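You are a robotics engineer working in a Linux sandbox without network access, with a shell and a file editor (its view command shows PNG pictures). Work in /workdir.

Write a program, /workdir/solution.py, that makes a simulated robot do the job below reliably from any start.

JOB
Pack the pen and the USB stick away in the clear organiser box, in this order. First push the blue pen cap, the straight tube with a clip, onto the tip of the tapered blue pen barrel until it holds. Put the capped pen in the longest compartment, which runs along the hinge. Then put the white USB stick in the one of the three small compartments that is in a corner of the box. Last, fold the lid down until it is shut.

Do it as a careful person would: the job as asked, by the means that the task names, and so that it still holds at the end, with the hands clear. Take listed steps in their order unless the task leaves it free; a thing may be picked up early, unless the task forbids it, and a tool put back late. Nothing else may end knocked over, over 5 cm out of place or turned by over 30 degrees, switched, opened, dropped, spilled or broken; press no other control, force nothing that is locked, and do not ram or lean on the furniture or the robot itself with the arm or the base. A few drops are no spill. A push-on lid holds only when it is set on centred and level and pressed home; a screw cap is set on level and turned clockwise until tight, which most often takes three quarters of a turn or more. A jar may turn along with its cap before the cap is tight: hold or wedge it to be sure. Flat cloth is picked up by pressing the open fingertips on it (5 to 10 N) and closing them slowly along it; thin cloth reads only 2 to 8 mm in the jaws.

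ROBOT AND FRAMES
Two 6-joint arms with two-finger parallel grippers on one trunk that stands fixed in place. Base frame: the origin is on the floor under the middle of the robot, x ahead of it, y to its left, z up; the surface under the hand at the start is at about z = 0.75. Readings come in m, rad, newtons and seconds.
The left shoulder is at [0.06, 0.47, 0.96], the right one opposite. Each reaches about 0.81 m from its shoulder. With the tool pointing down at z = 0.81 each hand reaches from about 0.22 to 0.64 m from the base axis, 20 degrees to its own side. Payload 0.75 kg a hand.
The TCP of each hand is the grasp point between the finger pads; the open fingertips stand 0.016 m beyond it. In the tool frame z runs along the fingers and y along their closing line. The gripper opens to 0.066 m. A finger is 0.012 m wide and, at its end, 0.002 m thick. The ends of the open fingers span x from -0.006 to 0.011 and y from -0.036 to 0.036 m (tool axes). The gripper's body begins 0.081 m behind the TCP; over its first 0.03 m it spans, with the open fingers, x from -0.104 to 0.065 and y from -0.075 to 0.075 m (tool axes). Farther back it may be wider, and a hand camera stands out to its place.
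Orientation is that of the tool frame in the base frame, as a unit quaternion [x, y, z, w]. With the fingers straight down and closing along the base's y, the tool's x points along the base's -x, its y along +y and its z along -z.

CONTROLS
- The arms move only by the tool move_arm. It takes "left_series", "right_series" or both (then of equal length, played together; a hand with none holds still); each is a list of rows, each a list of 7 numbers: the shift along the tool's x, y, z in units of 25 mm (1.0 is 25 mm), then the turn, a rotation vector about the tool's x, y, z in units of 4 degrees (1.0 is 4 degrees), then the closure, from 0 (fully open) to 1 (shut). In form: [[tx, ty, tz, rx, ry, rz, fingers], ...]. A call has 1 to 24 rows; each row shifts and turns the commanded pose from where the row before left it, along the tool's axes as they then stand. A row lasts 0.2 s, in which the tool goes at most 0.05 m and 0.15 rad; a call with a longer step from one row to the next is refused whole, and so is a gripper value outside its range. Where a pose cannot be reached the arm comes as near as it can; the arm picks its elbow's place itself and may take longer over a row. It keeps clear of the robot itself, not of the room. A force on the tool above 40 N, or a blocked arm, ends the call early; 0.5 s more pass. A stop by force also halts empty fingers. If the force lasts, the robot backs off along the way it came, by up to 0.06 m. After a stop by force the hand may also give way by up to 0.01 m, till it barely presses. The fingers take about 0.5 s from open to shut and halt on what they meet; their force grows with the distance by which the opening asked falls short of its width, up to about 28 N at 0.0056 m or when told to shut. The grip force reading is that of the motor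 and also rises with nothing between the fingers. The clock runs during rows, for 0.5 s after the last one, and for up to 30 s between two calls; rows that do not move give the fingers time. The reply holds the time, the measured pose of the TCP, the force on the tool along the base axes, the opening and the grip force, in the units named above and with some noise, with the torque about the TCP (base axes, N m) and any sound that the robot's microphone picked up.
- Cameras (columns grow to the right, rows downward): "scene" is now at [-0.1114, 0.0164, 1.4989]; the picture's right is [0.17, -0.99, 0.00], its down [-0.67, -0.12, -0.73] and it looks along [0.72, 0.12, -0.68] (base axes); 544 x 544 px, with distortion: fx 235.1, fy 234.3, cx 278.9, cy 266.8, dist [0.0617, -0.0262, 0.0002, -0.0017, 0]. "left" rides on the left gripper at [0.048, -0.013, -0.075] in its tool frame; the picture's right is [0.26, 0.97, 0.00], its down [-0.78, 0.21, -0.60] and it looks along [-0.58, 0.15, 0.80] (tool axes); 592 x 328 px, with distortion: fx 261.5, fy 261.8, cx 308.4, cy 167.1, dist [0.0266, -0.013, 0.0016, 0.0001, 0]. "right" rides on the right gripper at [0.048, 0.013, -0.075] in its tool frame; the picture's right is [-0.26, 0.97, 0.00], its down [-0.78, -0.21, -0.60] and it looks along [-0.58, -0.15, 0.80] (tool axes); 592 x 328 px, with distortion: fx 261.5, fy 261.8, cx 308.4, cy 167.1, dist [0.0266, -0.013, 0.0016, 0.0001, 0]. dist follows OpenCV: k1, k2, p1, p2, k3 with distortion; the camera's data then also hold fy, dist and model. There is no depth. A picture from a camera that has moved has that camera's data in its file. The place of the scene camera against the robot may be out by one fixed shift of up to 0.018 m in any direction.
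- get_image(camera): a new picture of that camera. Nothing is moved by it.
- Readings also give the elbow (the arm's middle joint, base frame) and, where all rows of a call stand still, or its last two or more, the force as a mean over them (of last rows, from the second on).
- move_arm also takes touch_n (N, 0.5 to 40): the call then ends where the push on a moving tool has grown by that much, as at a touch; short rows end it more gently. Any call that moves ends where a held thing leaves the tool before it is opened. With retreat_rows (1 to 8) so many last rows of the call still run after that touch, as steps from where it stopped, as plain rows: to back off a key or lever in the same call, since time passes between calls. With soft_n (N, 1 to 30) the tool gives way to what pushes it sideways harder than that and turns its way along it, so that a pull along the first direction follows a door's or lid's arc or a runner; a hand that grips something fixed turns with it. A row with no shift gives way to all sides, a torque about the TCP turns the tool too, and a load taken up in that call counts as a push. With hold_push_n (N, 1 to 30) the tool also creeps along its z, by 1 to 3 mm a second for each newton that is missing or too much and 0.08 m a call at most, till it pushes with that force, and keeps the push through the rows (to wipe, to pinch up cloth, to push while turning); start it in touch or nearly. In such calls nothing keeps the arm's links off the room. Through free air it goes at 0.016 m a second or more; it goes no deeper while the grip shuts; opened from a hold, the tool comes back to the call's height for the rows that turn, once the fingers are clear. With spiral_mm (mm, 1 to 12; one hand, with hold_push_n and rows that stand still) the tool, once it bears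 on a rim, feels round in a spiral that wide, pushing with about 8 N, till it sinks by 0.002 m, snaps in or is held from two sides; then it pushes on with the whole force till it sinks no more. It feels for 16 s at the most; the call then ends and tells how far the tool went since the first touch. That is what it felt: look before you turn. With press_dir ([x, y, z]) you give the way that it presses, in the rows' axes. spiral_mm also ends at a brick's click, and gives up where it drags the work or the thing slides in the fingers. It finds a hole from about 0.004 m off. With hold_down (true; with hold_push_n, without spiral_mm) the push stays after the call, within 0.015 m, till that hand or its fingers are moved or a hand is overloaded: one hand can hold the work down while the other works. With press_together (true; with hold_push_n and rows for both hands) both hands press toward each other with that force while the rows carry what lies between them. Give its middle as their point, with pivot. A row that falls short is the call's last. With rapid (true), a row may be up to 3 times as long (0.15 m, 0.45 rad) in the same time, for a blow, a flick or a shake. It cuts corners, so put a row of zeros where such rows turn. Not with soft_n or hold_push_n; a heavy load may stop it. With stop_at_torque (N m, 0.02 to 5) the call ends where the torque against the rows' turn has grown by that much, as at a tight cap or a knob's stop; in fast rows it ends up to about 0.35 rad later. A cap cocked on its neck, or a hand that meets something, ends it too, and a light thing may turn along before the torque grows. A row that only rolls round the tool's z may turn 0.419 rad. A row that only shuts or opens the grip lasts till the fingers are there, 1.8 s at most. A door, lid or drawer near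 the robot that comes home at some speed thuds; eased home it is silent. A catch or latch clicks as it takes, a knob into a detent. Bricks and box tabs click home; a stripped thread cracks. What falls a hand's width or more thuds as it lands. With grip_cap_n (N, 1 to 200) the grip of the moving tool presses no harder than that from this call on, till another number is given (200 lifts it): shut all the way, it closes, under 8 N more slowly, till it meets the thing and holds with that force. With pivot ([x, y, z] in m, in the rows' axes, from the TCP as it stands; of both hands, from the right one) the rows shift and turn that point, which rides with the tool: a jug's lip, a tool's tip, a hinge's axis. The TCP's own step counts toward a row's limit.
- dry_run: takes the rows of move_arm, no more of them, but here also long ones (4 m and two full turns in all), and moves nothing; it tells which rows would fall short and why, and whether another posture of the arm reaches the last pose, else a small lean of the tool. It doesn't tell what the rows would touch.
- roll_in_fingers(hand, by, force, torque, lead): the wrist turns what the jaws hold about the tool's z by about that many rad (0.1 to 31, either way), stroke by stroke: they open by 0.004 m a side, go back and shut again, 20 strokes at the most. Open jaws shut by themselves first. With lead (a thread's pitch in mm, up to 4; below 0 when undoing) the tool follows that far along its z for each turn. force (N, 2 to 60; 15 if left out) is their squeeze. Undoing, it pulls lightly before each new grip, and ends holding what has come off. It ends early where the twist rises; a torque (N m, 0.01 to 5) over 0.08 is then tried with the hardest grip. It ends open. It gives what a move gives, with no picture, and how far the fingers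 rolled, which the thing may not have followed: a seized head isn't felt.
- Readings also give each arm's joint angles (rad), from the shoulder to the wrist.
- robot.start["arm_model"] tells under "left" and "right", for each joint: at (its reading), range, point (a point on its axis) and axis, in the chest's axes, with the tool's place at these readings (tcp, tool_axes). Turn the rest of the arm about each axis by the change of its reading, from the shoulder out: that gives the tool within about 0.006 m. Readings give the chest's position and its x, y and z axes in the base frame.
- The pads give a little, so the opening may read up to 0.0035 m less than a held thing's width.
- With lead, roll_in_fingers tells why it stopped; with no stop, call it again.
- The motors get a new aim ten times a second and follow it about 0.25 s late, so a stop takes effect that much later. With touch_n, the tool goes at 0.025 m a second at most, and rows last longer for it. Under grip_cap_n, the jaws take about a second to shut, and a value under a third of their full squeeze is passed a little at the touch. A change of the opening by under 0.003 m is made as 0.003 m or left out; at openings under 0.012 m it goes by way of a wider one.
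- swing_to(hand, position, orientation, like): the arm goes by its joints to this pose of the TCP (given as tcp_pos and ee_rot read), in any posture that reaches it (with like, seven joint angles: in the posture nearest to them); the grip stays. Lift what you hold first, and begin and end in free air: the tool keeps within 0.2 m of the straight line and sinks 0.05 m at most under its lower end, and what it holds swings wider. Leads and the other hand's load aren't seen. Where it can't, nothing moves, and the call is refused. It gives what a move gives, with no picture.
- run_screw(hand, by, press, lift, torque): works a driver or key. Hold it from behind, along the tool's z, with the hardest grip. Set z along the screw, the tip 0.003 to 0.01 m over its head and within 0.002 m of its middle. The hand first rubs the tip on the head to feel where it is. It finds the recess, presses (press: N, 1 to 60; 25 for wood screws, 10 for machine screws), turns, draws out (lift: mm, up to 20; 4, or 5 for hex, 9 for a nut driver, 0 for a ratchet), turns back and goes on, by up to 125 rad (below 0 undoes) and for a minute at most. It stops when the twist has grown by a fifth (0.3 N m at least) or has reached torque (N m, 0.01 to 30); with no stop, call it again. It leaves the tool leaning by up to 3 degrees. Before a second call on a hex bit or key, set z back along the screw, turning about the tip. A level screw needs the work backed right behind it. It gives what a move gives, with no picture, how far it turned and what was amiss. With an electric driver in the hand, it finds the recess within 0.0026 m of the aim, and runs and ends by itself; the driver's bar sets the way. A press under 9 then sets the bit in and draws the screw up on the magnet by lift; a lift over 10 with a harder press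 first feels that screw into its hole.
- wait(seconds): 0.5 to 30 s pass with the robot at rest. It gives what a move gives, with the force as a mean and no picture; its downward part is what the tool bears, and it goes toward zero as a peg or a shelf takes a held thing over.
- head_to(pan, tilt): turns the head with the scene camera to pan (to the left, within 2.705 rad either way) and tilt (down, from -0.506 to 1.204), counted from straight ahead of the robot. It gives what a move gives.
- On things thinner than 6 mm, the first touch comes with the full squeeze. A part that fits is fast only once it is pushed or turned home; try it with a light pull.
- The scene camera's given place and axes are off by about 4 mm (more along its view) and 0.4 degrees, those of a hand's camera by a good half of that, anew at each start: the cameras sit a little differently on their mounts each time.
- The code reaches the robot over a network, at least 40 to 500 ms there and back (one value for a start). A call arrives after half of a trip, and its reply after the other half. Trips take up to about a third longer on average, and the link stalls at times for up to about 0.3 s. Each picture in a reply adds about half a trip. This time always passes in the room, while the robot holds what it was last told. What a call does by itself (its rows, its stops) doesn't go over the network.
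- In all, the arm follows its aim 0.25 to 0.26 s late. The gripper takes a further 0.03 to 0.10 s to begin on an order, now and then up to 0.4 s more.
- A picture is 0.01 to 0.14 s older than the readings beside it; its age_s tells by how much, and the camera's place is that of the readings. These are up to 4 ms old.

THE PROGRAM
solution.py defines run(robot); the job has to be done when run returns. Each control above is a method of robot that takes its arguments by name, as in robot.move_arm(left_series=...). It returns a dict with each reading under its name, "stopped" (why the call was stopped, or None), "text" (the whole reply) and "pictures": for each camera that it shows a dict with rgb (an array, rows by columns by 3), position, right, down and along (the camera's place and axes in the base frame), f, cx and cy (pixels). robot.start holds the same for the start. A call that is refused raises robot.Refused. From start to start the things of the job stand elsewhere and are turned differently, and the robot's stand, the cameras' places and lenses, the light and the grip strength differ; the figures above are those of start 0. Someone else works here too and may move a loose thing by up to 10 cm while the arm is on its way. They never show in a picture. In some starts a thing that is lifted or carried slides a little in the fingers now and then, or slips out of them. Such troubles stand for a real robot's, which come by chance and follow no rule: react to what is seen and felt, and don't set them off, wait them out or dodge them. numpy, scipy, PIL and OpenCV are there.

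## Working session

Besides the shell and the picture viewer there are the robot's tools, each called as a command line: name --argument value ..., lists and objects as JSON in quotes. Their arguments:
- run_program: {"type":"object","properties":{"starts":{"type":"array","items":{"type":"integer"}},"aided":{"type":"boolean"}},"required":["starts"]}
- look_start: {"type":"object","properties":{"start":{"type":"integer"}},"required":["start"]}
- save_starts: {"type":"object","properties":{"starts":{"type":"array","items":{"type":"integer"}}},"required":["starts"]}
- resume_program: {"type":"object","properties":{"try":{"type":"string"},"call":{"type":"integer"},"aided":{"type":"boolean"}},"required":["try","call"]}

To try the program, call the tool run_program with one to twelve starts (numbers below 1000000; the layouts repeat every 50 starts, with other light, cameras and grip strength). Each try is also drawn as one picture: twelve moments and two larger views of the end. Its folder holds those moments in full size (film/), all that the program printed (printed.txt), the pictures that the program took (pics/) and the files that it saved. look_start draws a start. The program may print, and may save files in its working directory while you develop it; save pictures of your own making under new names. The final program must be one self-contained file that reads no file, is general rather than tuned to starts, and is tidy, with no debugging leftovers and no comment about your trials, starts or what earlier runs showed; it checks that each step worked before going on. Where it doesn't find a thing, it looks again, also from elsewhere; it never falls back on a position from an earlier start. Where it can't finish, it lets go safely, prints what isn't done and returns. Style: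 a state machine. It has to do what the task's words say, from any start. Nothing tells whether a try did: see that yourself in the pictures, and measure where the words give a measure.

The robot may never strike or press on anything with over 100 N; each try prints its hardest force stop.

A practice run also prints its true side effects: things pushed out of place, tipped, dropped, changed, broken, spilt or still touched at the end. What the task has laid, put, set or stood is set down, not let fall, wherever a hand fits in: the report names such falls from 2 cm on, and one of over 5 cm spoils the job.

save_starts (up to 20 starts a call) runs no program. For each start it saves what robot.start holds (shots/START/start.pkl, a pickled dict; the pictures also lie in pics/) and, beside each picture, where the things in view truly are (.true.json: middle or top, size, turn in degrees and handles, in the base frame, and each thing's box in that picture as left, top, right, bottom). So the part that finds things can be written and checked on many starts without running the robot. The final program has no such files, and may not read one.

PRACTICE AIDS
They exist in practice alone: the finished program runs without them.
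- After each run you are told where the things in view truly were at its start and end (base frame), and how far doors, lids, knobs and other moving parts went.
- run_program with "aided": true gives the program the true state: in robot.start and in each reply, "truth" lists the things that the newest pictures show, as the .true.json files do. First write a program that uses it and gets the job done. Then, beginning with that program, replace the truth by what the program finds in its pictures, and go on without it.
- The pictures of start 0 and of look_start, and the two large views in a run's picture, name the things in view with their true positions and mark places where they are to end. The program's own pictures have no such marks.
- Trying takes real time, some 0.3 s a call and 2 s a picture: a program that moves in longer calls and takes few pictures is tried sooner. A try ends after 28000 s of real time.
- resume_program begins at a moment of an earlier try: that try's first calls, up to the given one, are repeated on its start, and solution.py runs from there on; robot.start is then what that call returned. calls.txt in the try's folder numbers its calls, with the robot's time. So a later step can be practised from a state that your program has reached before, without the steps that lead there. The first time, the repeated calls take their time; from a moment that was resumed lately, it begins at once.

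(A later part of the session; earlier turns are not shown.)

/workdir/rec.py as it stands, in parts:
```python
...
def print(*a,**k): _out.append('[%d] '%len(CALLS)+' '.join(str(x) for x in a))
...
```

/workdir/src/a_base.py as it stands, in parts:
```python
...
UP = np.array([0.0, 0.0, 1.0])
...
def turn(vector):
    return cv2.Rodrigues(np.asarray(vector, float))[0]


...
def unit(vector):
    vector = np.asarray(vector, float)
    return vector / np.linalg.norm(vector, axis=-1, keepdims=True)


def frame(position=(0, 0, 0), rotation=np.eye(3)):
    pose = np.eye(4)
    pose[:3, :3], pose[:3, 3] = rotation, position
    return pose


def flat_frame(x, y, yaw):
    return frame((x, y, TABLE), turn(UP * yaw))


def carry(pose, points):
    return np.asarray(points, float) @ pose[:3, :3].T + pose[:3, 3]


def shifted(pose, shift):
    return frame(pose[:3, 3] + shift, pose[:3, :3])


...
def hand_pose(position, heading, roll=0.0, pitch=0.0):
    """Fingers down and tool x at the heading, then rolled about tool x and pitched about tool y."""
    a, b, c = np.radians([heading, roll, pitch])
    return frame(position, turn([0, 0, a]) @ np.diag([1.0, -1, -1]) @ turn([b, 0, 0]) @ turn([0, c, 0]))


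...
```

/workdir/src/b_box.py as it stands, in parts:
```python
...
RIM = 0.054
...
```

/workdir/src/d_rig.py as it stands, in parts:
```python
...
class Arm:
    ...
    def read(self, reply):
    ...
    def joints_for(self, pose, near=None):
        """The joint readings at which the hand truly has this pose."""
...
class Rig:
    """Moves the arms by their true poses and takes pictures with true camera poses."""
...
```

```bash
cd /workdir && cat src/d_rig.py; echo ------; cat e.py; echo ------; cat rec.py; echo -----; cat mont.py
```

```text
# ---------------------------------------------------------------- the robot

FULL_OPENING = 0.066
TIP = 0.016
FINGER_CORNERS = np.array([[0.008, -0.0335, TIP], [0.008, 0.0335, TIP]])
# Joint friction: how far the aim must lead each joint (rad) to turn it backward, and forward.
LEAD = np.array([[-4, -35, -10, -6, -4, -6], [5, -2, 5, 4, 9, 9]]) * 1e-3
# Likely size of an arm's errors: joint offsets, shift of its base, shift and turn of its camera.
ARM_DOUBT = np.r_[[0.012] * 3, [0.05] * 3, [0.004] * 3, [0.002] * 3, [0.004] * 3]
SCENE_DOUBT = np.r_[[0.012] * 3, [0.007] * 3]


class Arm:
    """What is known of one arm: its readings, its calibration and the aim its motors were given."""

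    def __init__(self, name, start):
        self.name, self.side = name, 1 if name == "left" else -1
        self.chain = Chain(start["arm_model"][name], start["chest position"])
        self.mount = np.linalg.inv(self.chain.tool) @ View(start["pictures"][name]).as_read
        self.error = np.zeros(len(ARM_DOUBT))
        self.lead = LEAD.copy()
        self.closure = 0.0
        self.read(start)
        self.aim_at(self.q, known=False)

    def read(self, reply):
        turned = Rotation.from_quat(reply[self.name + "_ee_rot"]).as_matrix()
        angles = np.array(reply[self.name + "_joint angles"])[self.chain.used]
        exact = self.chain.solve(frame(reply[self.name + "_tcp_pos"], turned), angles)
        self.q = exact if exact is not None and np.abs(exact - angles).max() < 0.01 else angles
        self.opening = reply[self.name + "_opening"]
        self.squeeze = reply[self.name + "_grip_force"]
        self.force = np.array(reply[self.name + "_ft_force"])

    def aim_at(self, q, known):
        self.aim, self.aim_known, self.way = q, known, np.zeros(6)

    @property
    def pose(self):
        return self.pose_at(self.q, self.error)

    def pose_at(self, q, error):
        return shifted(self.chain.pose(q + error[:6]), error[6:9])

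    def mount_with(self, error):
        return shifted(self.mount, error[9:12]) @ frame(rotation=turn(error[12:]))

    def joints_for(self, pose, near=None):
        """The joint readings at which the hand truly has this pose."""
        if near is None:
            reach = pose[:3, 3] - 0.2 * pose[:3, 2] - self.chain.points[0]
            waist = self.chain.zero[0] + self.chain.axes[0, 2] * math.radians(
                bearing(reach) - bearing(self.chain.tool[:3, 3] - self.chain.points[0]))
            seed = np.array([waist, 0.3, 1.6, 0.0, 1.2, 0.0])
            seed[5] = self.chain.axes[5] @ self.chain.tool[:3, 2] * turn_vector(
                self.chain.pose(seed)[:3, :3].T @ pose[:3, :3])[2]
        else:
            seed = near + self.error[:6]
        q = self.chain.solve(shifted(pose, -self.error[6:9]), seed)
        if q is not None:
            q = q - self.error[:6]
            if near is None:
                q[5] = (q[5] + math.pi) % math.tau - math.pi
            if np.all(q > self.chain.low + 0.04) and np.all(q < self.chain.high - 0.04) and q[2] > 0.3:
                return q
        raise Setback(f"the {self.name} arm can't reach {pose[:3, 3].round(3)}")

    def rows(self, path):
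        """The rows that take the joints along the path, leading each by its friction."""
        rows, anchor, self.way = [], self.q, np.zeros(6)
        for q in path:
            moves = np.abs(q - anchor) > 0.001
            self.way, anchor = np.where(moves, np.sign(q - anchor), self.way), np.where(moves, q, anchor)
            aim = q + self.lead.mean(0) + self.way * np.diff(self.lead, axis=0)[0] / 2
            step = np.linalg.inv(self.chain.pose(self.aim)) @ self.chain.pose(aim)
            rows.append([*(step[:3, 3] / 0.025).tolist(), *(np.degrees(turn_vector(step[:3, :3])) / 4).tolist(),
                         self.closure])
            self.aim = aim
        return rows

    def learn_friction(self):
        for row, sign in enumerate((-1, 1)):
            seen = np.clip(self.aim - self.q, LEAD[row] - 0.014, LEAD[row] + 0.014)
            self.lead[row] = np.where(self.way == sign, seen, self.lead[row])
        self.lead[1] = np.maximum(self.lead[1], self.lead[0] + 0.002)


class Rig:
    """Moves the arms by their true poses and takes pictures with true camera poses."""

    def __init__(self, robot):
        self.robot = robot
        self.left, self.right = self.arms = [Arm(name, robot.start) for name in ("left", "right")]
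        self.scene_error = np.zeros(6)
        self.heard = ""

    def take(self, reply):
        for arm in self.arms:
            arm.read(reply)
        self.heard += reply["text"]
        return reply["stopped"]

    def play(self, paths, free=True, **options):
        series = {arm.name + "_series": arm.rows(path) for arm, path in paths.items()}
        for first in range(0, len(next(iter(series.values()))), 24):
            try:
                stopped = self.take(self.robot.move_arm(
                    **{name: rows[first:first + 24] for name, rows in series.items()}, **options))
            except self.robot.Refused as refusal:
                stopped = str(refusal)
            if stopped:
                for arm in paths:
                    arm.aim_at(arm.q, known=False)
                raise Setback(f"the move was stopped: {stopped}")
        if free:
            for arm in paths:
                arm.learn_friction()

    def renew_aim(self, arm):
        """Give the motors an absolute aim, from which the rows count again. Only in free air."""
        q = arm.q + LEAD.mean(0)
        pose = arm.chain.pose(q)
        try:
            self.take(self.robot.swing_to(hand=arm.name, position=pose[:3, 3].tolist(),
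                                          orientation=Rotation.from_matrix(pose[:3, :3]).as_quat().tolist()))
        except self.robot.Refused:
            return
        arm.aim_at(q, known=True)
        arm.lead = LEAD.copy()

    def travel(self, goals):
        """Go by the joints, through free air."""
        for arm in goals:
            if not arm.aim_known:
                self.renew_aim(arm)
        ends = {arm: arm.joints_for(pose) for arm, pose in goals.items()}
        count = 1
        for arm, end in ends.items():
            poses = [arm.chain.pose(q) for q in np.linspace(arm.q, end, 11)]
            count = max(count, *(10 * rows_for(a, b, 0.025) for a, b in zip(poses, poses[1:])))
        self.play({arm: np.linspace(arm.q, end, math.ceil(count) + 1)[1:] for arm, end in ends.items()})

    def line(self, goals, step=0.02, within=None, **options):
        """Go straight; with within, go on correcting till the hands are that near their goals."""
        count = math.ceil(max(1, *(rows_for(arm.pose, pose, step) for arm, pose in goals.items())))
        paths = {}
        for arm, pose in goals.items():
            start, change, paths[arm] = arm.pose, gap(arm.pose, pose), [arm.q]
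            for part in np.linspace(0, 1, count + 1)[1:]:
                between = frame(start[:3, 3] + part * change[:3], turn(part * change[3:]) @ start[:3, :3])
                paths[arm].append(arm.joints_for(between, paths[arm][-1]))
        self.play({arm: path[1:] for arm, path in paths.items()}, **options)
        for _ in range(6 if within else 0):
            off = [arm for arm, pose in goals.items() if rows_for(arm.pose, pose, within, 10 * within) > 1]
            if not off:
                break
            self.play({arm: paths[arm][-1:] for arm in off}, **options)

    def fingers(self, arm, opening, force=200):
        """Set the opening, or shut with that force, while the arm's aim stays as it is."""
        arm.closure = float(np.clip(1 - opening / FULL_OPENING, 0, 1))
        self.take(self.robot.move_arm(**{arm.name + "_series": [[0] * 6 + [arm.closure]] * 2}, grip_cap_n=force))

    def look(self, arm=None):
        """A picture from the arm's hand camera, or else from the scene camera."""
        name = arm.name if arm else "scene"
        view = View(self.robot.get_image(camera=name)["pictures"][name])
        view.arm = arm
        if arm:
            exact = arm.chain.solve(view.as_read @ np.linalg.inv(arm.mount), arm.q)
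            view.q = arm.q if exact is None else exact
            view.hand = arm.pose_at(view.q, arm.error)
        view.pose = camera_pose(view, arm.error if arm else self.scene_error)
        return view

    def calibrate(self, views, place):
        """Fit the errors of both arms and of the scene camera, and the box's place, to the pictures."""
        size = len(ARM_DOUBT)
        doubt = np.r_[ARM_DOUBT, ARM_DOUBT, SCENE_DOUBT]
        corners = {arm: [finger_corners(view) for view in views if view.arm is arm] for arm in self.arms}

        def split(x):
            return {self.left: x[:size], self.right: x[size:2 * size], None: x[2 * size:-3]}

        def misses(x):
            errors, box = split(x), flat_frame(*x[-3:])
            parts = [0.5 * match.misses(box, camera_pose(match.view, errors[match.view.arm])) for match in matches]
            for match in {match.view.arm: match for match in matches if match.view.arm}.values():
                arm = match.view.arm
                seen = np.median(corners[arm], 0)
                parts.append((match.view.project(FINGER_CORNERS, arm.mount_with(errors[arm])) - seen).ravel())
            return np.concatenate([*parts, 0.5 * x[:-3] / doubt])

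        x = np.r_[self.left.error, self.right.error, self.scene_error, place]
        for reach in (3, 2):
            matches = [BoxMatch(view, flat_frame(*x[-3:]), reach) for view in views]
            x = robust_fit(misses, x)
            for view in views:
                view.pose = camera_pose(view, split(x)[view.arm])
        self.left.error, self.right.error, self.scene_error = split(x).values()
        return x[-3:], [match.support(flat_frame(*x[-3:])) for match in matches]


def rows_for(a, b, shift, angle=0.1):
    change = gap(a, b)
    return max(np.linalg.norm(change[:3]) / shift, np.linalg.norm(change[3:]) / angle)


def camera_pose(view, error):
    if view.arm:
        return view.arm.pose_at(view.q, error) @ view.arm.mount_with(error)
    return frame(view.as_read[:3, 3] + error[:3], turn(error[3:]) @ view.as_read[:3, :3])


def finger_corners(view):
    """The pixels of the outer corners of the open fingertips, which tie the camera to the fingers."""
    arm, found = view.arm, []
    bright = cv2.GaussianBlur(view.rgb.max(2), (0, 0), 0.6)
    for corner, pixel in zip(FINGER_CORNERS, view.project(FINGER_CORNERS, arm.mount)):
        near_finger = corner[1] * arm.side < 0
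        outward = (0.8 * arm.side, -0.6) if near_finger else (-0.05 * arm.side, -1)
        x, y = pixel.astype(int) - 20
        patch = cv2.resize(bright[y:y + 41, x:x + 41], None, fx=4, fy=4, interpolation=cv2.INTER_CUBIC)
        labels, _ = ndimage.label(patch < np.percentile(patch, [5, 60]).mean())
        finger = np.argwhere(labels == np.bincount(labels[labels > 0]).argmax())[:, ::-1]
        reach = finger @ outward
        found.append((finger[reach > reach.max() - 1.5].mean(0) + 0.5) / 4 - 0.5 + (x, y))
    return found

------
def mm(x): return np.round(np.array(x)*1000,1)
def park(arm): return hand_pose((0.27,0.3*arm.side,1.05),180)
def calib(rig):
    robot=rig.robot
    rig.travel({a:park(a) for a in rig.arms})
    rig.take(robot.head_to(pan=0,tilt=.9))
    scene=rig.look(); place,n=find_box(scene); print('box',place,n); views=[scene]
    for arm in rig.arms:
        for heading,roll,pitch,dist in ((0,0,15,.38),(-50,0,5,.32),(-95,0,20,.34),(-20,-25,20,.31),(-10,20,20,.31)):
            box=flat_frame(*place)
            T=hand_pose((0,0,0),180+heading*arm.side,roll*arm.side,pitch)
            cam=T@arm.mount; T=shifted(T,carry(box,[-0.01,0,RIM])-carry(cam,unit([0,.12,1])*dist))
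            try: rig.travel({arm:T})
            except Setback as e: print(e); continue
            v=rig.look(arm); m=aim_at_box(v,box,9); print(arm.name,T[:3,3],m.support(box),mm(gap(T,arm.pose)))
            if m.support(box)>70: views.append(v)
        rig.travel({arm:park(arm)})
    place,sup=rig.calibrate(views,place); print('cal',place,sup)
    for a in rig.arms: print(a.name,np.degrees(a.error[:6]),mm(a.error[6:12]),np.degrees(a.error[12:]))
    print('scene',rig.scene_error)
    return place
def run(robot):
    rig=Rig(robot); L,R=rig.arms
    T={t['name']:t for t in robot.start['truth']}
    place=calib(rig)
    off=np.r_[place[:2]-T['organiser box']['centre'][:2],0]; print('off',mm(off))
    for arm,name,heading,grip in((L,'pen cap',0,-.004),(R,'pen barrel',180,.004)):
        c=np.array(T[name]['centre'])+off+[grip,0,0]; c[2]=TABLE+TIP
        TAG[0]=name
        rig.travel({arm:hand_pose(c+[0,0,.13],heading)}); rig.look(arm)
        H=hand_pose(c,heading)
        G=H@frame((.01,0,-.055)); rig.line({arm:G},within=.0015); print('hover',mm(gap(G,arm.pose)),len(CALLS)); rig.look(arm)
        G=H@frame((0,0,-.012)); rig.line({arm:G},within=.001); print('low',mm(gap(G,arm.pose)),len(CALLS)); rig.look(arm)
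        for d in(-.002,0,.002,.004,.006):
            G=H@frame((0,0,d)); rig.line({arm:G},step=.004,free=False); print('touch',d,mm(arm.pose[:3,3]-c),arm.force)
        G=H@frame((0,0,-.001)); rig.line({arm:G},within=.001); print('grasp',mm(gap(G,arm.pose)))
        rig.fingers(arm,0); print('grip',arm.opening,arm.squeeze); rig.look(arm)
        rig.line({arm:shifted(H,[0,.04*arm.side,.12])}); print('grip',arm.opening,arm.squeeze); rig.look(arm)
        if arm is L: rig.travel({L:hand_pose((.265,.25,.88),0,-28)})
    TAG[0]='join'
    pc=np.array([.265,.04,.865]); 
    GL=hand_pose(pc,0,-28)@frame((0,0,-.010))
    def GR(d,side): return hand_pose(pc+[d,0,0]+side*(GL[:3,2]-hand_pose(pc,180,-64)[:3,2]),180,-64)@frame((0,0,-.011))
    rig.travel({R:GR(.07,.05)}); rig.travel({L:GL}); rig.line({L:GL,R:GR(.056,.018)},within=.001); print(mm(gap(GL,L.pose)),mm(gap(GR(.056,.018),R.pose)))
    rig.look(L); rig.look(R)
    rig.line({R:GR(.085,.018)}); rig.line({R:GR(.083,0)},within=.0008); rig.look(L); rig.look(R)
    for d in np.arange(.079,.035,-.004):
        rig.heard=''
        rig.line({R:GR(d,0)},step=.004,free=d>.06); print('push',mm(d),mm(gap(GL,L.pose)),mm(gap(GR(d,0),R.pose)),L.force,R.force,L.opening,R.opening)
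        if round(d*1000)%8==7: rig.look(L); rig.look(R)
    print(rig.heard)
    rig.look()
------

# ---- development recorder ----
import pickle as _pk, builtins as _bi, traceback as _tb
LOG=[]; CALLS=[]; _out=[]; TAG=['']
def print(*a,**k): _out.append('[%d] '%len(CALLS)+' '.join(str(x) for x in a))
class _Rec:
    def __init__(s,r): s._r=r; s.start=r.start; s.Refused=r.Refused; s._last=r.start
    def __getattr__(s,n):
        f=getattr(s._r,n)
        def g(**k):
            try: r=f(**k)
            except s._r.Refused as e:
                CALLS.append((n,k,{'refused':str(e)})); print('REFUSED',n,e); raise
            CALLS.append((n,k,{a:b for a,b in r.items() if a!='pictures'}))
            if r.get('stopped'): print('STOPPED',r['stopped'])
            for line in r.get('text','').split('\n'):
                if ':' not in line and line!='taken' or 'sound' in line or 'heard' in line: print('TEXT',line)
            if 't' in r: s._last=r
            for c,p in r.get('pictures',{}).items():
                LOG.append(dict(tag=TAG[0],cam=c,pic=p,call=len(CALLS),read={a:b for a,b in s._last.items() if a not in('pictures','text')},truth=r.get('truth')))
            return r
        return g
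_run=run
def run(robot):
    np.set_printoptions(suppress=True,precision=4,linewidth=200)
    try: _run(_Rec(robot))
    except Exception: print(_tb.format_exc()); _bi.print(_tb.format_exc()[-600:])
    finally:
        _pk.dump(LOG,open('log.pkl','wb')); _pk.dump((robot.start,CALLS),open('calls.pkl','wb')); open('out.txt','w').write('\n'.join(_out)+'\n')
        _bi.print('\n'.join(_out[-2:])[-300:])
-----
import pickle,cv2,numpy as np,sys
def mont(ims,cols,out='v/m.png',scale=1.0,labels=None):
    ims=[cv2.resize(i,None,fx=scale,fy=scale,interpolation=cv2.INTER_CUBIC if scale>1 else cv2.INTER_AREA) for i in ims]
    H=max(i.shape[0] for i in ims); W=max(i.shape[1] for i in ims)
    M=np.zeros((H*((len(ims)+cols-1)//cols),W*cols,3),np.uint8)
    for k,i in enumerate(ims):
        i=i.copy()
        if i.ndim==2: i=np.dstack([i]*3)
        cv2.putText(i,str(labels[k] if labels else k),(4,16),0,0.55,(255,255,0),1,cv2.LINE_AA)
        M[k//cols*H:k//cols*H+i.shape[0],k%cols*W:k%cols*W+i.shape[1]]=i
    cv2.imwrite(out,M[:,:,::-1])
if __name__=='__main__':
    L=pickle.load(open(f'runs/{sys.argv[1]}/log.pkl','rb'))
    idx=eval(sys.argv[2]); idx=[i for i in idx if i<len(L)]
    mont([L[i]['pic']['rgb'] for i in idx],int(sys.argv[3]),scale=float(sys.argv[4]) if len(sys.argv)>4 else 1,labels=[f"{i} {L[i]['cam'][0]} {L[i]['tag']}" for i in idx])
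```

```bash
cd /workdir && cat kin.py && python3 -c "
import pickle,numpy as np
np.set_printoptions(suppress=True,precision=4,linewidth=200)
s=pickle.load(open('shots/0/start.pkl','rb'))
for n in('left','right'):
    m=s['arm_model'][n]
    for k,v in m.items(): print(n,k,np.array(v))
L=pickle.load(open('runs/007_start0/log.pkl','rb'))
for i,l in enumerate(L): print(i,l['cam'],l['tag'],l['call'])
"; python3 mont.py 007_start0 "range(12)" 3
```

```text
import math
import cv2
import numpy as np
from scipy import ndimage
from scipy.spatial.transform import Rotation

def turn(vector):
    return cv2.Rodrigues(np.asarray(vector, float))[0]

def turn_vector(matrix):
    return Rotation.from_matrix(matrix).as_rotvec()

def unit(vector):
    vector = np.asarray(vector, float)
    return vector / np.linalg.norm(vector, axis=-1, keepdims=True)

def frame(position=(0, 0, 0), rotation=np.eye(3)):
    pose = np.eye(4)
    pose[:3, :3], pose[:3, 3] = rotation, position
    return pose

def carry(pose, points):
    return np.asarray(points, float) @ pose[:3, :3].T + pose[:3, 3]

def gap(a, b):
    return np.r_[b[:3, 3] - a[:3, 3], turn_vector(b[:3, :3] @ a[:3, :3].T)]

class Chain:
    def __init__(self, model, chest):
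        self.used = [j for j, (low, high) in enumerate(model["range"]) if high > low]
        self.zero = np.array(model["at"])[self.used]
        self.low, self.high = np.array(model["range"])[self.used].T
        self.axes = unit(np.array(model["axis"])[self.used])
        self.points = np.array(model["point"])[self.used] + chest
        self.tool = frame(np.add(model["tcp"], chest), Rotation.from_matrix(np.transpose(model["tool_axes"])).as_matrix())

    def pose(self, q, jacobian=False):
        moved, axes, points = np.eye(4), [], []
        for axis, point, angle in zip(self.axes, self.points, q - self.zero):
            axes.append(moved[:3, :3] @ axis)
            points.append(carry(moved, point))
            rotation = turn(axis * angle)
            moved = moved @ frame(point - rotation @ point, rotation)
        pose = moved @ self.tool
        if jacobian:
            return pose, np.vstack([np.cross(axes, pose[:3, 3] - points).T, np.transpose(axes)])
        return pose

    def solve(self, goal, q):
        for _ in range(40):
            pose, jac = self.pose(q, True)
            miss = gap(pose, goal)
            if np.abs(miss).max() < 1e-6:
                return q
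            step = np.linalg.solve(jac.T @ jac + 1e-6 * np.eye(6), jac.T @ miss)
            q = q + step * min(1.0, 0.3 / np.abs(step).max())
        return None
left at [ 1.0399  0.1321  0.      1.2282 -0.0005  1.7914  1.0381]
left range [[-3.0543  3.0543]
 [-1.8151  1.2217]
 [ 0.      0.    ]
 [ 0.0349  3.1067]
 [-3.0543  3.0543]
 [-1.8326  2.1991]
 [-3.0543  3.0543]]
left point [[ 0.06    0.47   -0.048 ]
 [ 0.06    0.47    0.    ]
 [ 0.06    0.47    0.    ]
 [ 0.1099  0.385   0.2895]
 [ 0.2089  0.2163  0.3313]
 [ 0.2585  0.132   0.3522]
 [ 0.258   0.1329  0.2475]]
left axis [[ 0.      0.     -1.    ]
 [ 0.8624  0.5063  0.    ]
 [ 0.      0.      0.    ]
 [ 0.8624  0.5063  0.    ]
 [-0.4951  0.8433 -0.2089]
 [ 0.8623  0.5064  0.0005]
 [ 0.0047 -0.009   0.9999]]
left slides [False False False False False False False]
left tcp [0.2576 0.1338 0.1525]
left tool_axes [[-1.      0.0009  0.0039]
 [ 0.0009  1.      0.009 ]
 [-0.0039  0.009  -1.    ]]
right at [1.0465 0.2368 0.     1.0849 0.0002 1.8291 1.046 ]
right range [[-3.0543  3.0543]
 [-1.8151  1.2217]
 [ 0.      0.    ]
 [ 0.0349  3.1067]
 [-3.0543  3.0543]
 [-1.8326  2.1991]
 [-3.0543  3.0543]]
right point [[ 0.06   -0.47   -0.0481]
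 [ 0.06   -0.47    0.    ]
 [ 0.06   -0.47    0.    ]
 [ 0.1242 -0.3589  0.2776]
 [ 0.2213 -0.1911  0.3269]
 [ 0.2698 -0.1072  0.3515]
 [ 0.2693 -0.1081  0.2468]]
right axis [[ 0.      0.      1.    ]
 [-0.8657  0.5006  0.    ]
 [ 0.      0.      0.    ]
 [-0.8657  0.5006  0.    ]
 [ 0.4852  0.839   0.2464]
 [-0.8657  0.5006  0.0001]
 [-0.0048 -0.008  -1.    ]]
right slides [False False False False False False False]
right tcp [ 0.2689 -0.1088  0.1518]
right tool_axes [[-1.      0.0002  0.004 ]
 [ 0.0002  1.     -0.008 ]
 [-0.004  -0.008  -1.    ]]
0 scene  5
1 left  7
2 left  9
3 left  11
4 right  14
5 left pen cap 18
6 left pen cap 22
7 left pen cap 24
8 left pen cap 33
9 left pen cap 35
```

View /workdir/v/m.png

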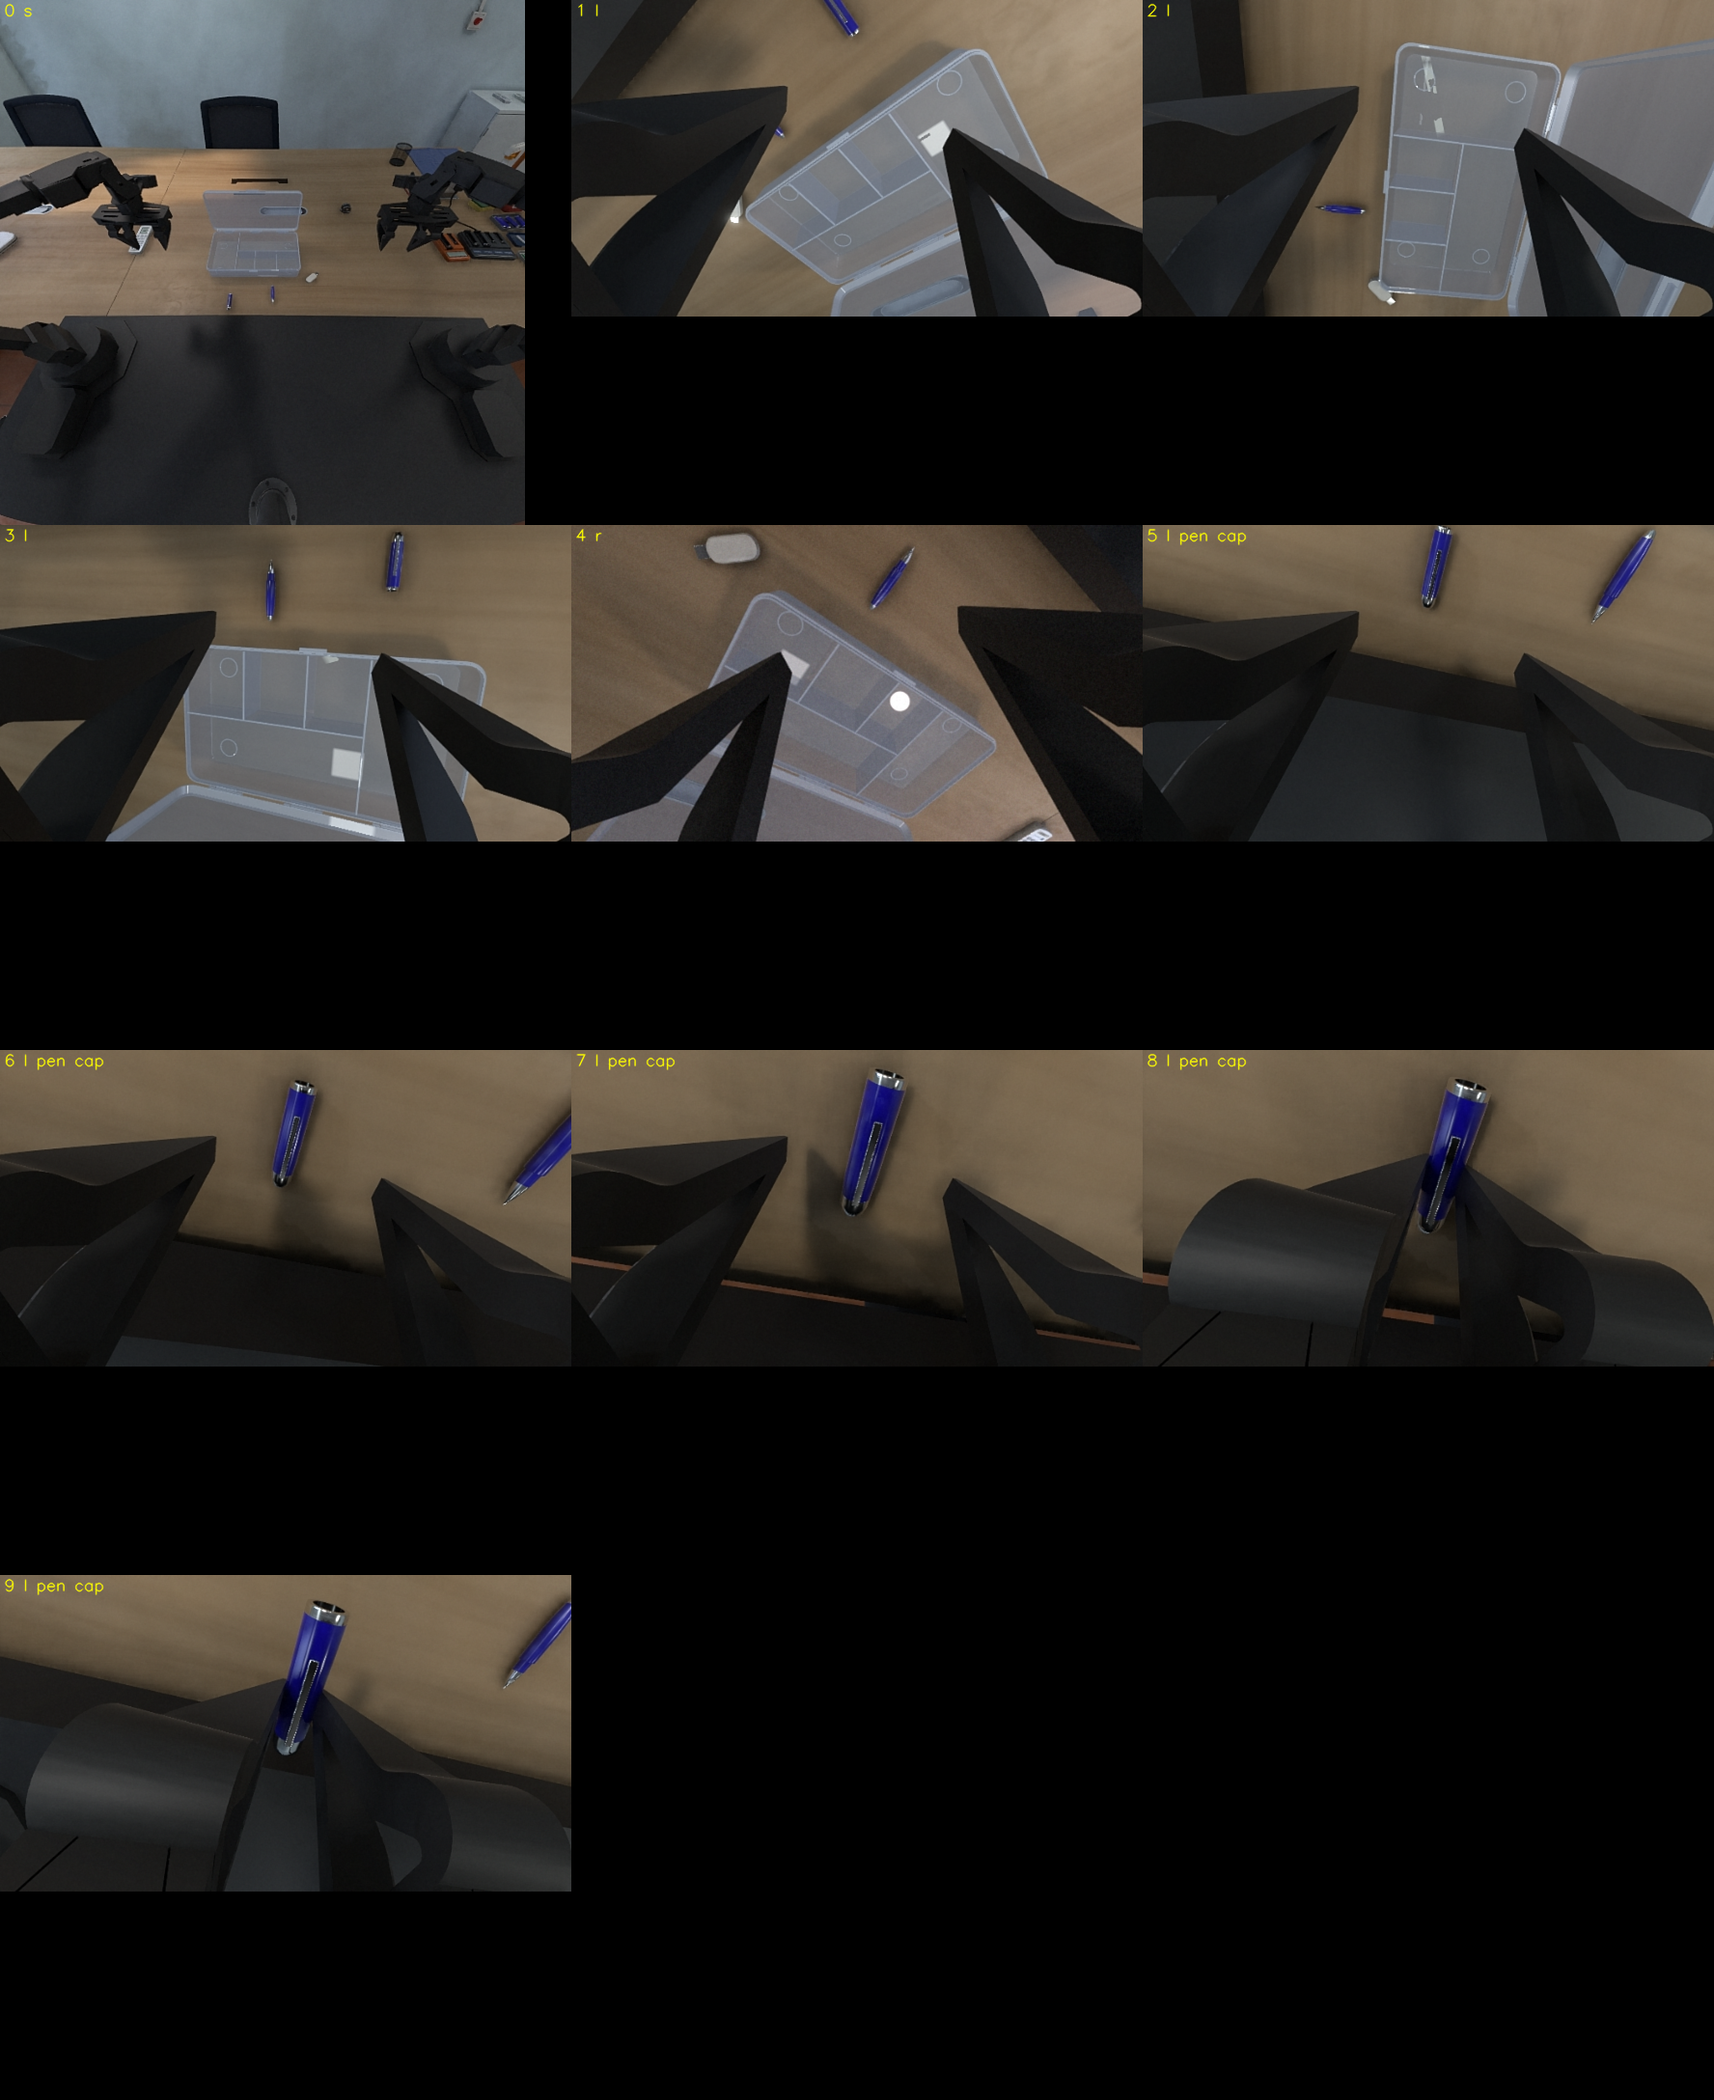

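```bash
cd /workdir && cat > off.py <<'E'
import pickle,sys,numpy as np
np.set_printoptions(suppress=True,precision=4,linewidth=200)
import glob
src=''.join(open(f).read() for f in sorted(glob.glob('src/*.py')))
exec(compile(src,'src','exec'))
def mm(x): return np.round(np.array(x)*1000,1)
class Fake:
    def __init__(s,n=0): s.start=pickle.load(open(f'shots/{n}/start.pkl','rb'))
BOXES=[(x,y,0.) for x in(.457,.507) for y in(.02,.07,.12)]
E
cat > t2.py <<'E'
from off import *
rig=Rig(Fake())
def look_pose(arm,target,az,slant,dist,spin):
    # az: azimuth of camera from the target; slant from vertical
    d=turn(UP*np.radians(az))@turn([0,np.radians(slant),0])
    z=-d[:,2]; R=d@np.diag([1.,-1,-1])@turn(UP*np.radians(spin))
    cam=frame(target+d[:,2]*dist,R@arm.mount[:3,:3]@np.eye(3))
    return cam
for arm in rig.arms:
  for heading in (0,45,90,135,180,225,270,315):
    res=[]
    for roll in (-30,0,30):
      for pitch in(-10,15,40,60):
        ok=True; zs=[];xs=[]
        for b in BOXES:
            box=flat_frame(*b)
            T=hand_pose((0,0,0),heading,roll,pitch); cam=T@arm.mount
            T=shifted(T,carry(box,[-0.01,-.03*(arm.side<0),RIM])-carry(cam,unit([0,.1,1])*.33))
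            try: q=arm.joints_for(T)
            except Setback: ok=False;break
            zs.append(T[2,3]); xs.append(T[0,3]-b[0])
        if ok and max(xs)<.0 and min(zs)>.93: res.append((roll,pitch,round(zs[0],2),round(xs[0],2),np.round(q[3:],1).tolist()))
    print(arm.name,heading,res)
E
python3 t2.py
```

```text
left 0 [(-30, 60, np.float64(0.98), np.float64(-0.07), [-2.2, 0.4, -0.1]), (0, 60, np.float64(1.03), np.float64(-0.07), [-1.2, 0.9, -1.5])]
left 45 [(-30, 15, np.float64(0.96), np.float64(-0.03), [-0.1, 0.5, -1.8]), (-30, 40, np.float64(0.99), np.float64(-0.11), [-1.0, 1.0, -0.7]), (-30, 60, np.float64(0.98), np.float64(-0.16), [-1.1, 1.5, -0.4])]
left 90 [(-30, 15, np.float64(0.96), np.float64(-0.15), [-0.6, 1.1, -0.3]), (0, -10, np.float64(0.94), np.float64(-0.05), [0.2, 1.2, -1.3]), (0, 15, np.float64(1.01), np.float64(-0.05), [-0.2, 1.7, -1.0])]
left 135 [(0, -10, np.float64(0.94), np.float64(-0.18), [0.0, 1.0, -0.1]), (30, -10, np.float64(0.94), np.float64(-0.13), [0.6, 1.3, -0.7])]
left 180 [(0, -10, np.float64(0.94), np.float64(-0.2), [-0.2, 1.2, 1.1]), (30, -10, np.float64(0.94), np.float64(-0.2), [0.4, 0.6, 0.6]), (30, 15, np.float64(1.0), np.float64(-0.13), [0.6, 1.4, 0.3])]
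left 225 [(30, -10, np.float64(0.94), np.float64(-0.17), [-0.5, 0.9, 2.2]), (30, 15, np.float64(1.0), np.float64(-0.14), [0.4, 0.8, 1.3]), (30, 40, np.float64(1.03), np.float64(-0.08), [0.9, 1.3, 0.8]), (30, 60, np.float64(1.02), np.float64(-0.02), [1.1, 1.8, 0.7])]
left 270 [(30, 40, np.float64(1.03), np.float64(-0.09), [0.5, 0.5, 1.7]), (30, 60, np.float64(1.02), np.float64(-0.09), [1.4, 0.8, 0.7])]
left 315 [(30, 40, np.float64(1.03), np.float64(-0.05), [-0.7, 0.8, -2.8]), (30, 60, np.float64(1.02), np.float64(-0.11), [-1.6, 0.4, -1.9])]
right 0 [(0, 60, np.float64(1.03), np.float64(-0.07), [-1.0, 1.3, -1.8]), (30, 60, np.float64(0.98), np.float64(-0.07), [-1.5, 0.7, -0.7])]
right 45 [(-30, 60, np.float64(1.03), np.float64(-0.11), [-1.1, 0.7, -2.4])]
right 90 [(-30, 40, np.float64(1.03), np.float64(-0.09), [0.0, 0.7, 2.4]), (-30, 60, np.float64(1.03), np.float64(-0.09), [1.3, 0.5, 1.1])]
right 135 [(-30, 15, np.float64(1.0), np.float64(-0.14), [0.1, 1.3, 1.8]), (-30, 40, np.float64(1.03), np.float64(-0.08), [0.8, 1.3, 1.3])]
right 180 [(-30, -10, np.float64(0.94), np.float64(-0.2), [0.1, 0.7, 1.1]), (-30, 15, np.float64(1.0), np.float64(-0.13), [0.5, 1.5, 0.8])]
right 225 [(-30, -10, np.float64(0.94), np.float64(-0.13), [0.6, 1.2, -0.2]), (0, -10, np.float64(0.94), np.float64(-0.18), [-0.0, 1.2, 0.3])]
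right 270 [(0, -10, np.float64(0.94), np.float64(-0.05), [0.1, 1.3, -0.9]), (30, 15, np.float64(0.96), np.float64(-0.15), [-0.6, 1.5, -0.3])]
right 315 [(30, 15, np.float64(0.96), np.float64(-0.03), [-0.4, 0.8, -1.3]), (30, 40, np.float64(0.99), np.float64(-0.11), [-0.9, 1.3, -0.8])]
```

```bash
cd /workdir && python3 - <<'E'
import re
s=open('e.py').read()
s=s.replace("((0,0,15,.38),(-50,0,5,.32),(-95,0,20,.34),(-20,-25,20,.31),(-10,20,20,.31))","((225,30,40,.33),(180,30,-10,.33),(135,0,-10,.33),(90,0,-10,.33),(45,-30,40,.33))")
s=s.replace("180+heading*arm.side","heading*arm.side").replace("[-0.01,0,RIM])-carry(cam,unit([0,.12,1])","[-0.01,-.03*(arm.side<0),RIM])-carry(cam,unit([0,.1,1])")
s=s.replace("hand_pose((.265,.25,.88),0,-28)","hand_pose((.265,.2,.9),0,0)")
s=s.replace("for d in(-.002,0,.002,.004,.006)","for d in(-.001,.001,.003)")
open('e.py','w').write(s)
E
cat > mk.sh <<'E'
#!/bin/bash
cd /workdir; cat src/*.py "$@" rec.py > solution.py; python3 -m py_compile solution.py && wc -l solution.py
E
chmod +x mk.sh; ./mk.sh e.py
```

```text
567 solution.py
```

run_program --starts '[0]' --aided true

```text
start 0: the program ran to its end; ended at 131 s after 118 calls; force stops 0; side effects: pen barrel is still touched; pen cap is still touched; picture: runs/008_start0/film.png
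truly, at the start (base frame, m): pen barrel middle [0.29, 0.0, 0.756], turned -90.0 degrees; organiser's long back compartment top [0.504, 0.018, 0.752], turned -90.0 degrees; wide USB stick middle [0.364, -0.149, 0.755], turned -48.0 degrees; organiser's right small compartment top [0.411, -0.056, 0.752], turned -90.0 degrees; organiser lid middle [0.564, 0.07, 0.904], turned to 86.0 degrees (shut 0.0, open 191.0); organiser latch middle [0.543, 0.07, 1.01], turned to 26.0 degrees (shut 0.0, open 80.0); pen cap middle [0.259, 0.15, 0.758], turned -90.0 degrees; organiser box middle [0.457, 0.07, 0.777], turned -90.0 degrees
truly, at the end (base frame, m): pen barrel middle [0.309, 0.039, 0.865], turned -92.0 degrees; organiser's long back compartment top [0.504, 0.018, 0.752], turned -90.0 degrees; wide USB stick middle [0.364, -0.149, 0.755], turned -48.0 degrees; organiser lid middle [0.564, 0.07, 0.904], turned to 86.0 degrees (shut 0.0, open 191.0); pen cap middle [0.264, 0.04, 0.867], turned -90.0 degrees; organiser box middle [0.457, 0.07, 0.777], turned -90.0 degrees
truly, parts that move: organiser lid turns from 0 (shut) to 191 (open) degrees: 86 at the start, 86 to 86 on the way, 86 at the end; organiser latch turns from 0 (shut) to 80 (open) degrees: 26 at the start, 26 to 26 on the way, 26 at the end
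ght_joint angles: [0.937, 0.562, 0.0, 1.862, 1.948, 0.637, -0.808]
right_elbow: [0.185, -0.301, 1.1819]
right joints allow a turn about the tool's z of: [3.84, -2.269]
chest position: [0.0, 0.0001, 0.9599]
chest axes: [[1.0, 0.0, 0.0], [0.0, 1.0, 0.0], [0.0, 0.0, 1.0]]
head pan, tilt: [0.002, 0.899]
```

```bash
cd /workdir && cut -c1-220 runs/008_start0/out.txt | grep -v -E "^(left_|right_|t:|chest|head|left j|right j)" | head -60; python3 -c "
import pickle
L=pickle.load(open('runs/008_start0/log.pkl','rb'))
print([(i,l['cam'][0],l['tag'],l['call']) for i,l in enumerate(L)])"; python3 mont.py 008_start0 "[16,17,18,19,20]+list(range(21,34))" 3
```

```text
[5] box [ 0.4609  0.0612 -0.0018] 151
[7] left [0.38   0.1026 1.0308] 120 [-1.6  2.  -1.3 10.6  5.3  0.6]
[9] left [0.2566 0.0904 0.9439] 131 [-0.2 -0.2 -2.2  8.2  6.3 -2.1]
[11] left [0.2818 0.167  0.9398] 144 [ 2.6  1.6  0.4  4.7 -0.9  0.5]
[13] left [0.4061 0.2555 0.9398] 110 [-1.2 -2.6 -0.6 -9.5  3.7  9.6]
[15] left [0.3547 0.1869 0.9861] 165 [-3.   2.9 -0.7  1.6  0.   8. ]
[19] right [ 0.3795 -0.0114  1.0316] 148 [ -1.4  -0.2  -4.2 -10.6   1.3  -7.2]
[21] right [0.2559 0.0008 0.9448] 154 [ -0.2  -3.8  -7.9 -21.5  12.7  -5.7]
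[23] right [ 0.2819 -0.0754  0.9411] 135 [ 1.8  0.6  2.2  2.7 -1.7 -7.2]
[25] right [ 0.4068 -0.1636  0.9411] 124 [-1.8  1.5 -0.3  5.4  4.5 -2.4]
[27] right [ 0.3542 -0.0939  0.9876] 169 [ -0.2  -2.3  -3.3 -10.4  13.9  -0.5]
[28] cal [0.4582 0.0691 0.0029] [152, 120, 104, 154, 142, 172, 148, 133, 138, 123, 171]
[28] left [-0.169   0.5651 -1.3728  1.4374  1.722  -2.174 ] [ 0.5  3.6 -1.7  2.  -0.   2.2] [-0.7536 -0.3895 -0.2524]
[28] right [-1.3101  0.2141 -0.3903  4.4463 -0.2027 -2.4909] [-1.2 -5.4  2.4 -1.9 -0.7  5.4] [-0.1896  0.0095  0.114 ]
[28] scene [ 0.0063  0.0051 -0.0129 -0.0005 -0.0023  0.0079]
[28] off [ 1.2 -0.9  0. ]
[33] hover [ 0.  -0.4 -0.4 -3.9  2.   4. ] 33
[40] low [-0.1 -0.2  0.9 -2.3  4.   4.2] 40
[42] touch -0.001 [0.5 1.4 1.4] [ 2.1 -1.3  5.3]
[43] touch 0.001 [-0.7  0.3 -0.2] [-5.1  7.9  5.9]
[44] touch 0.003 [ 0.9  0.6 -1.9] [-4.6  7.9  8. ]
[47] grasp [ 0.5 -0.1  0.8 -1.8 -0.7  4.8]
[48] grip 0.0131 27.9
[50] grip 0.0132 28.3
[57] hover [ 1.1 -0.3 -0.8  0.8  0.5  0. ] 57
[65] low [-0.3 -1.  -0.8 -5.3  2.  -1.2] 65
[67] touch -0.001 [-0.1  0.   3.2] [-0.5 -0.5  4.8]
[68] touch 0.001 [-0.4 -0.8  0.2] [-4.4 -7.9  6.6]
[69] touch 0.003 [-0.3 -0.8  0.2] [ 4.5  9.8 14.1]
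[71] grasp [-0.5 -0.7 -0.4 -1.7  1.1 -0.8]
[72] grip 0.0109 28.2
[74] grip 0.0109 27.6
[84] [-0.4  0.9 -0.   1.1 -0.7  1.7] [ 1.   0.4  0.7  6.2 -2.9 -5.8]
[95] push 79.0 [-1.1  1.6  0.6  1.   1.3  1.2] [ 0.8 -0.3 -0.5 -3.8  0.2  6. ] [ 4.8 -8.6 -6.6] [12.2 10.8 -9.6] 0.0131 0.0109
[98] push 75.0 [-2.6  1.   0.8  1.1  0.3 -2.7] [  3.4  -1.6  -0.   -6.5  -3.8 -13.8] [ 2. -8. -5.] [13.3 11.  -9.7] 0.0131 0.0109
[99] push 71.0 [-4.8  0.4  0.7  1.   3.7 -5.7] [  5.2  -2.3   0.2  -1.7  -3.8 -18.8] [ 2.4 -7.4 -5.1] [13.9 11.6 -9.3] 0.0131 0.0109
[102] push 67.0 [-3.6  1.1  1.1  1.   4.7 -1.8] [-4.3  1.9  2.6  8.1  2.2 15.5] [ 2.2 -6.9 -5.8] [12.2 11.3 -7. ] 0.0131 0.0109
[103] push 63.0 [-3.6  1.2  1.2  1.   4.7 -1.8] [-2.6  1.8  2.5  7.5  3.8  9.2] [ 3.  -9.3 -6.2] [12.2 10.6 -6.7] 0.0131 0.0109
[106] push 59.0 [-3.7  1.3  1.2  1.   4.7 -1.8] [ 0.   1.2  2.3  6.4 -3.5  1.8] [ 2.7 -7.3 -6.2] [11.1 10.8 -6.8] 0.0132 0.0109
[107] push 55.0 [-3.7  1.4  1.3  1.   4.7 -1.8] [ 0.6  1.   1.4 -0.3 -0.9 -1.5] [ 3.3 -6.2 -5.9] [11.6 10.1 -7.4] 0.0132 0.0109
[110] push 51.0 [-4.1  1.4  1.3  0.9  4.2 -3.8] [ 0.5  0.4  1.2  4.9 -2.  -5.1] [ 0.4 -6.  -5.2] [ 9.5 12.7 -7.6] 0.0132 0.0109
[111] push 47.0 [-4.7  1.3  1.1  0.9  3.7 -5.7] [  4.1   0.1   1.2   7.1  -2.3 -12.5] [ 0.8 -6.2 -5.9] [12.1  9.7 -7.3] 0.0132 0.0109
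[114] push 43.0 [ -7.2   0.    1.4   0.9   6.7 -10.6] [  5.6  -1.5   1.3   4.4   2.2 -12.2] [-2.1 -7.  -6.3] [14.  11.6 -7. ] 0.0131 0.0109
[115] push 39.0 [ -7.7   0.    1.5   0.9   6.2 -12.6] [  8.7  -2.    1.5   5.    0.9 -25.2] [-1.3 -6.  -5.1] [15.5  8.9 -7.7] 0.0131 0.0109
[117] t: 130.0
[(0, 's', '', 5), (1, 'l', '', 7), (2, 'l', '', 9), (3, 'l', '', 11), (4, 'l', '', 13), (5, 'l', '', 15), (6, 'r', '', 19), (7, 'r', '', 21), (8, 'r', '', 23), (9, 'r', '', 25), (10, 'r', '', 27), (11, 'l', 'pen cap', 31), (12, 'l', 'pen cap', 34), (13, 'l', 'pen cap', 41), (14, 'l', 'pen cap', 49), (15, 'l', 'pen cap', 51), (16, 'r', 'pen barrel', 54), (17, 'r', 'pen barrel', 58), (18, 'r', 'pen barrel', 66), (19, 'r', 'pen barrel', 73), (20, 'r', 'pen barrel', 75), (21, 'l', 'join', 85), (22, 'r', 'join', 86), (23, 'l', 'join', 93), (24, 'r', 'join', 94), (25, 'l', 'join', 96), (26, 'r', 'join', 97), (27, 'l', 'join', 100), (28, 'r', 'join', 101), (29, 'l', 'join', 104), (30, 'r', 'join', 105), (31, 'l', 'join', 108), (32, 'r', 'join', 109), (33, 'l', 'join', 112), (34, 'r', 'join', 113), (35, 'l', 'join', 116), (36, 'r', 'join', 117), (37, 's', 'join', 118)]
```

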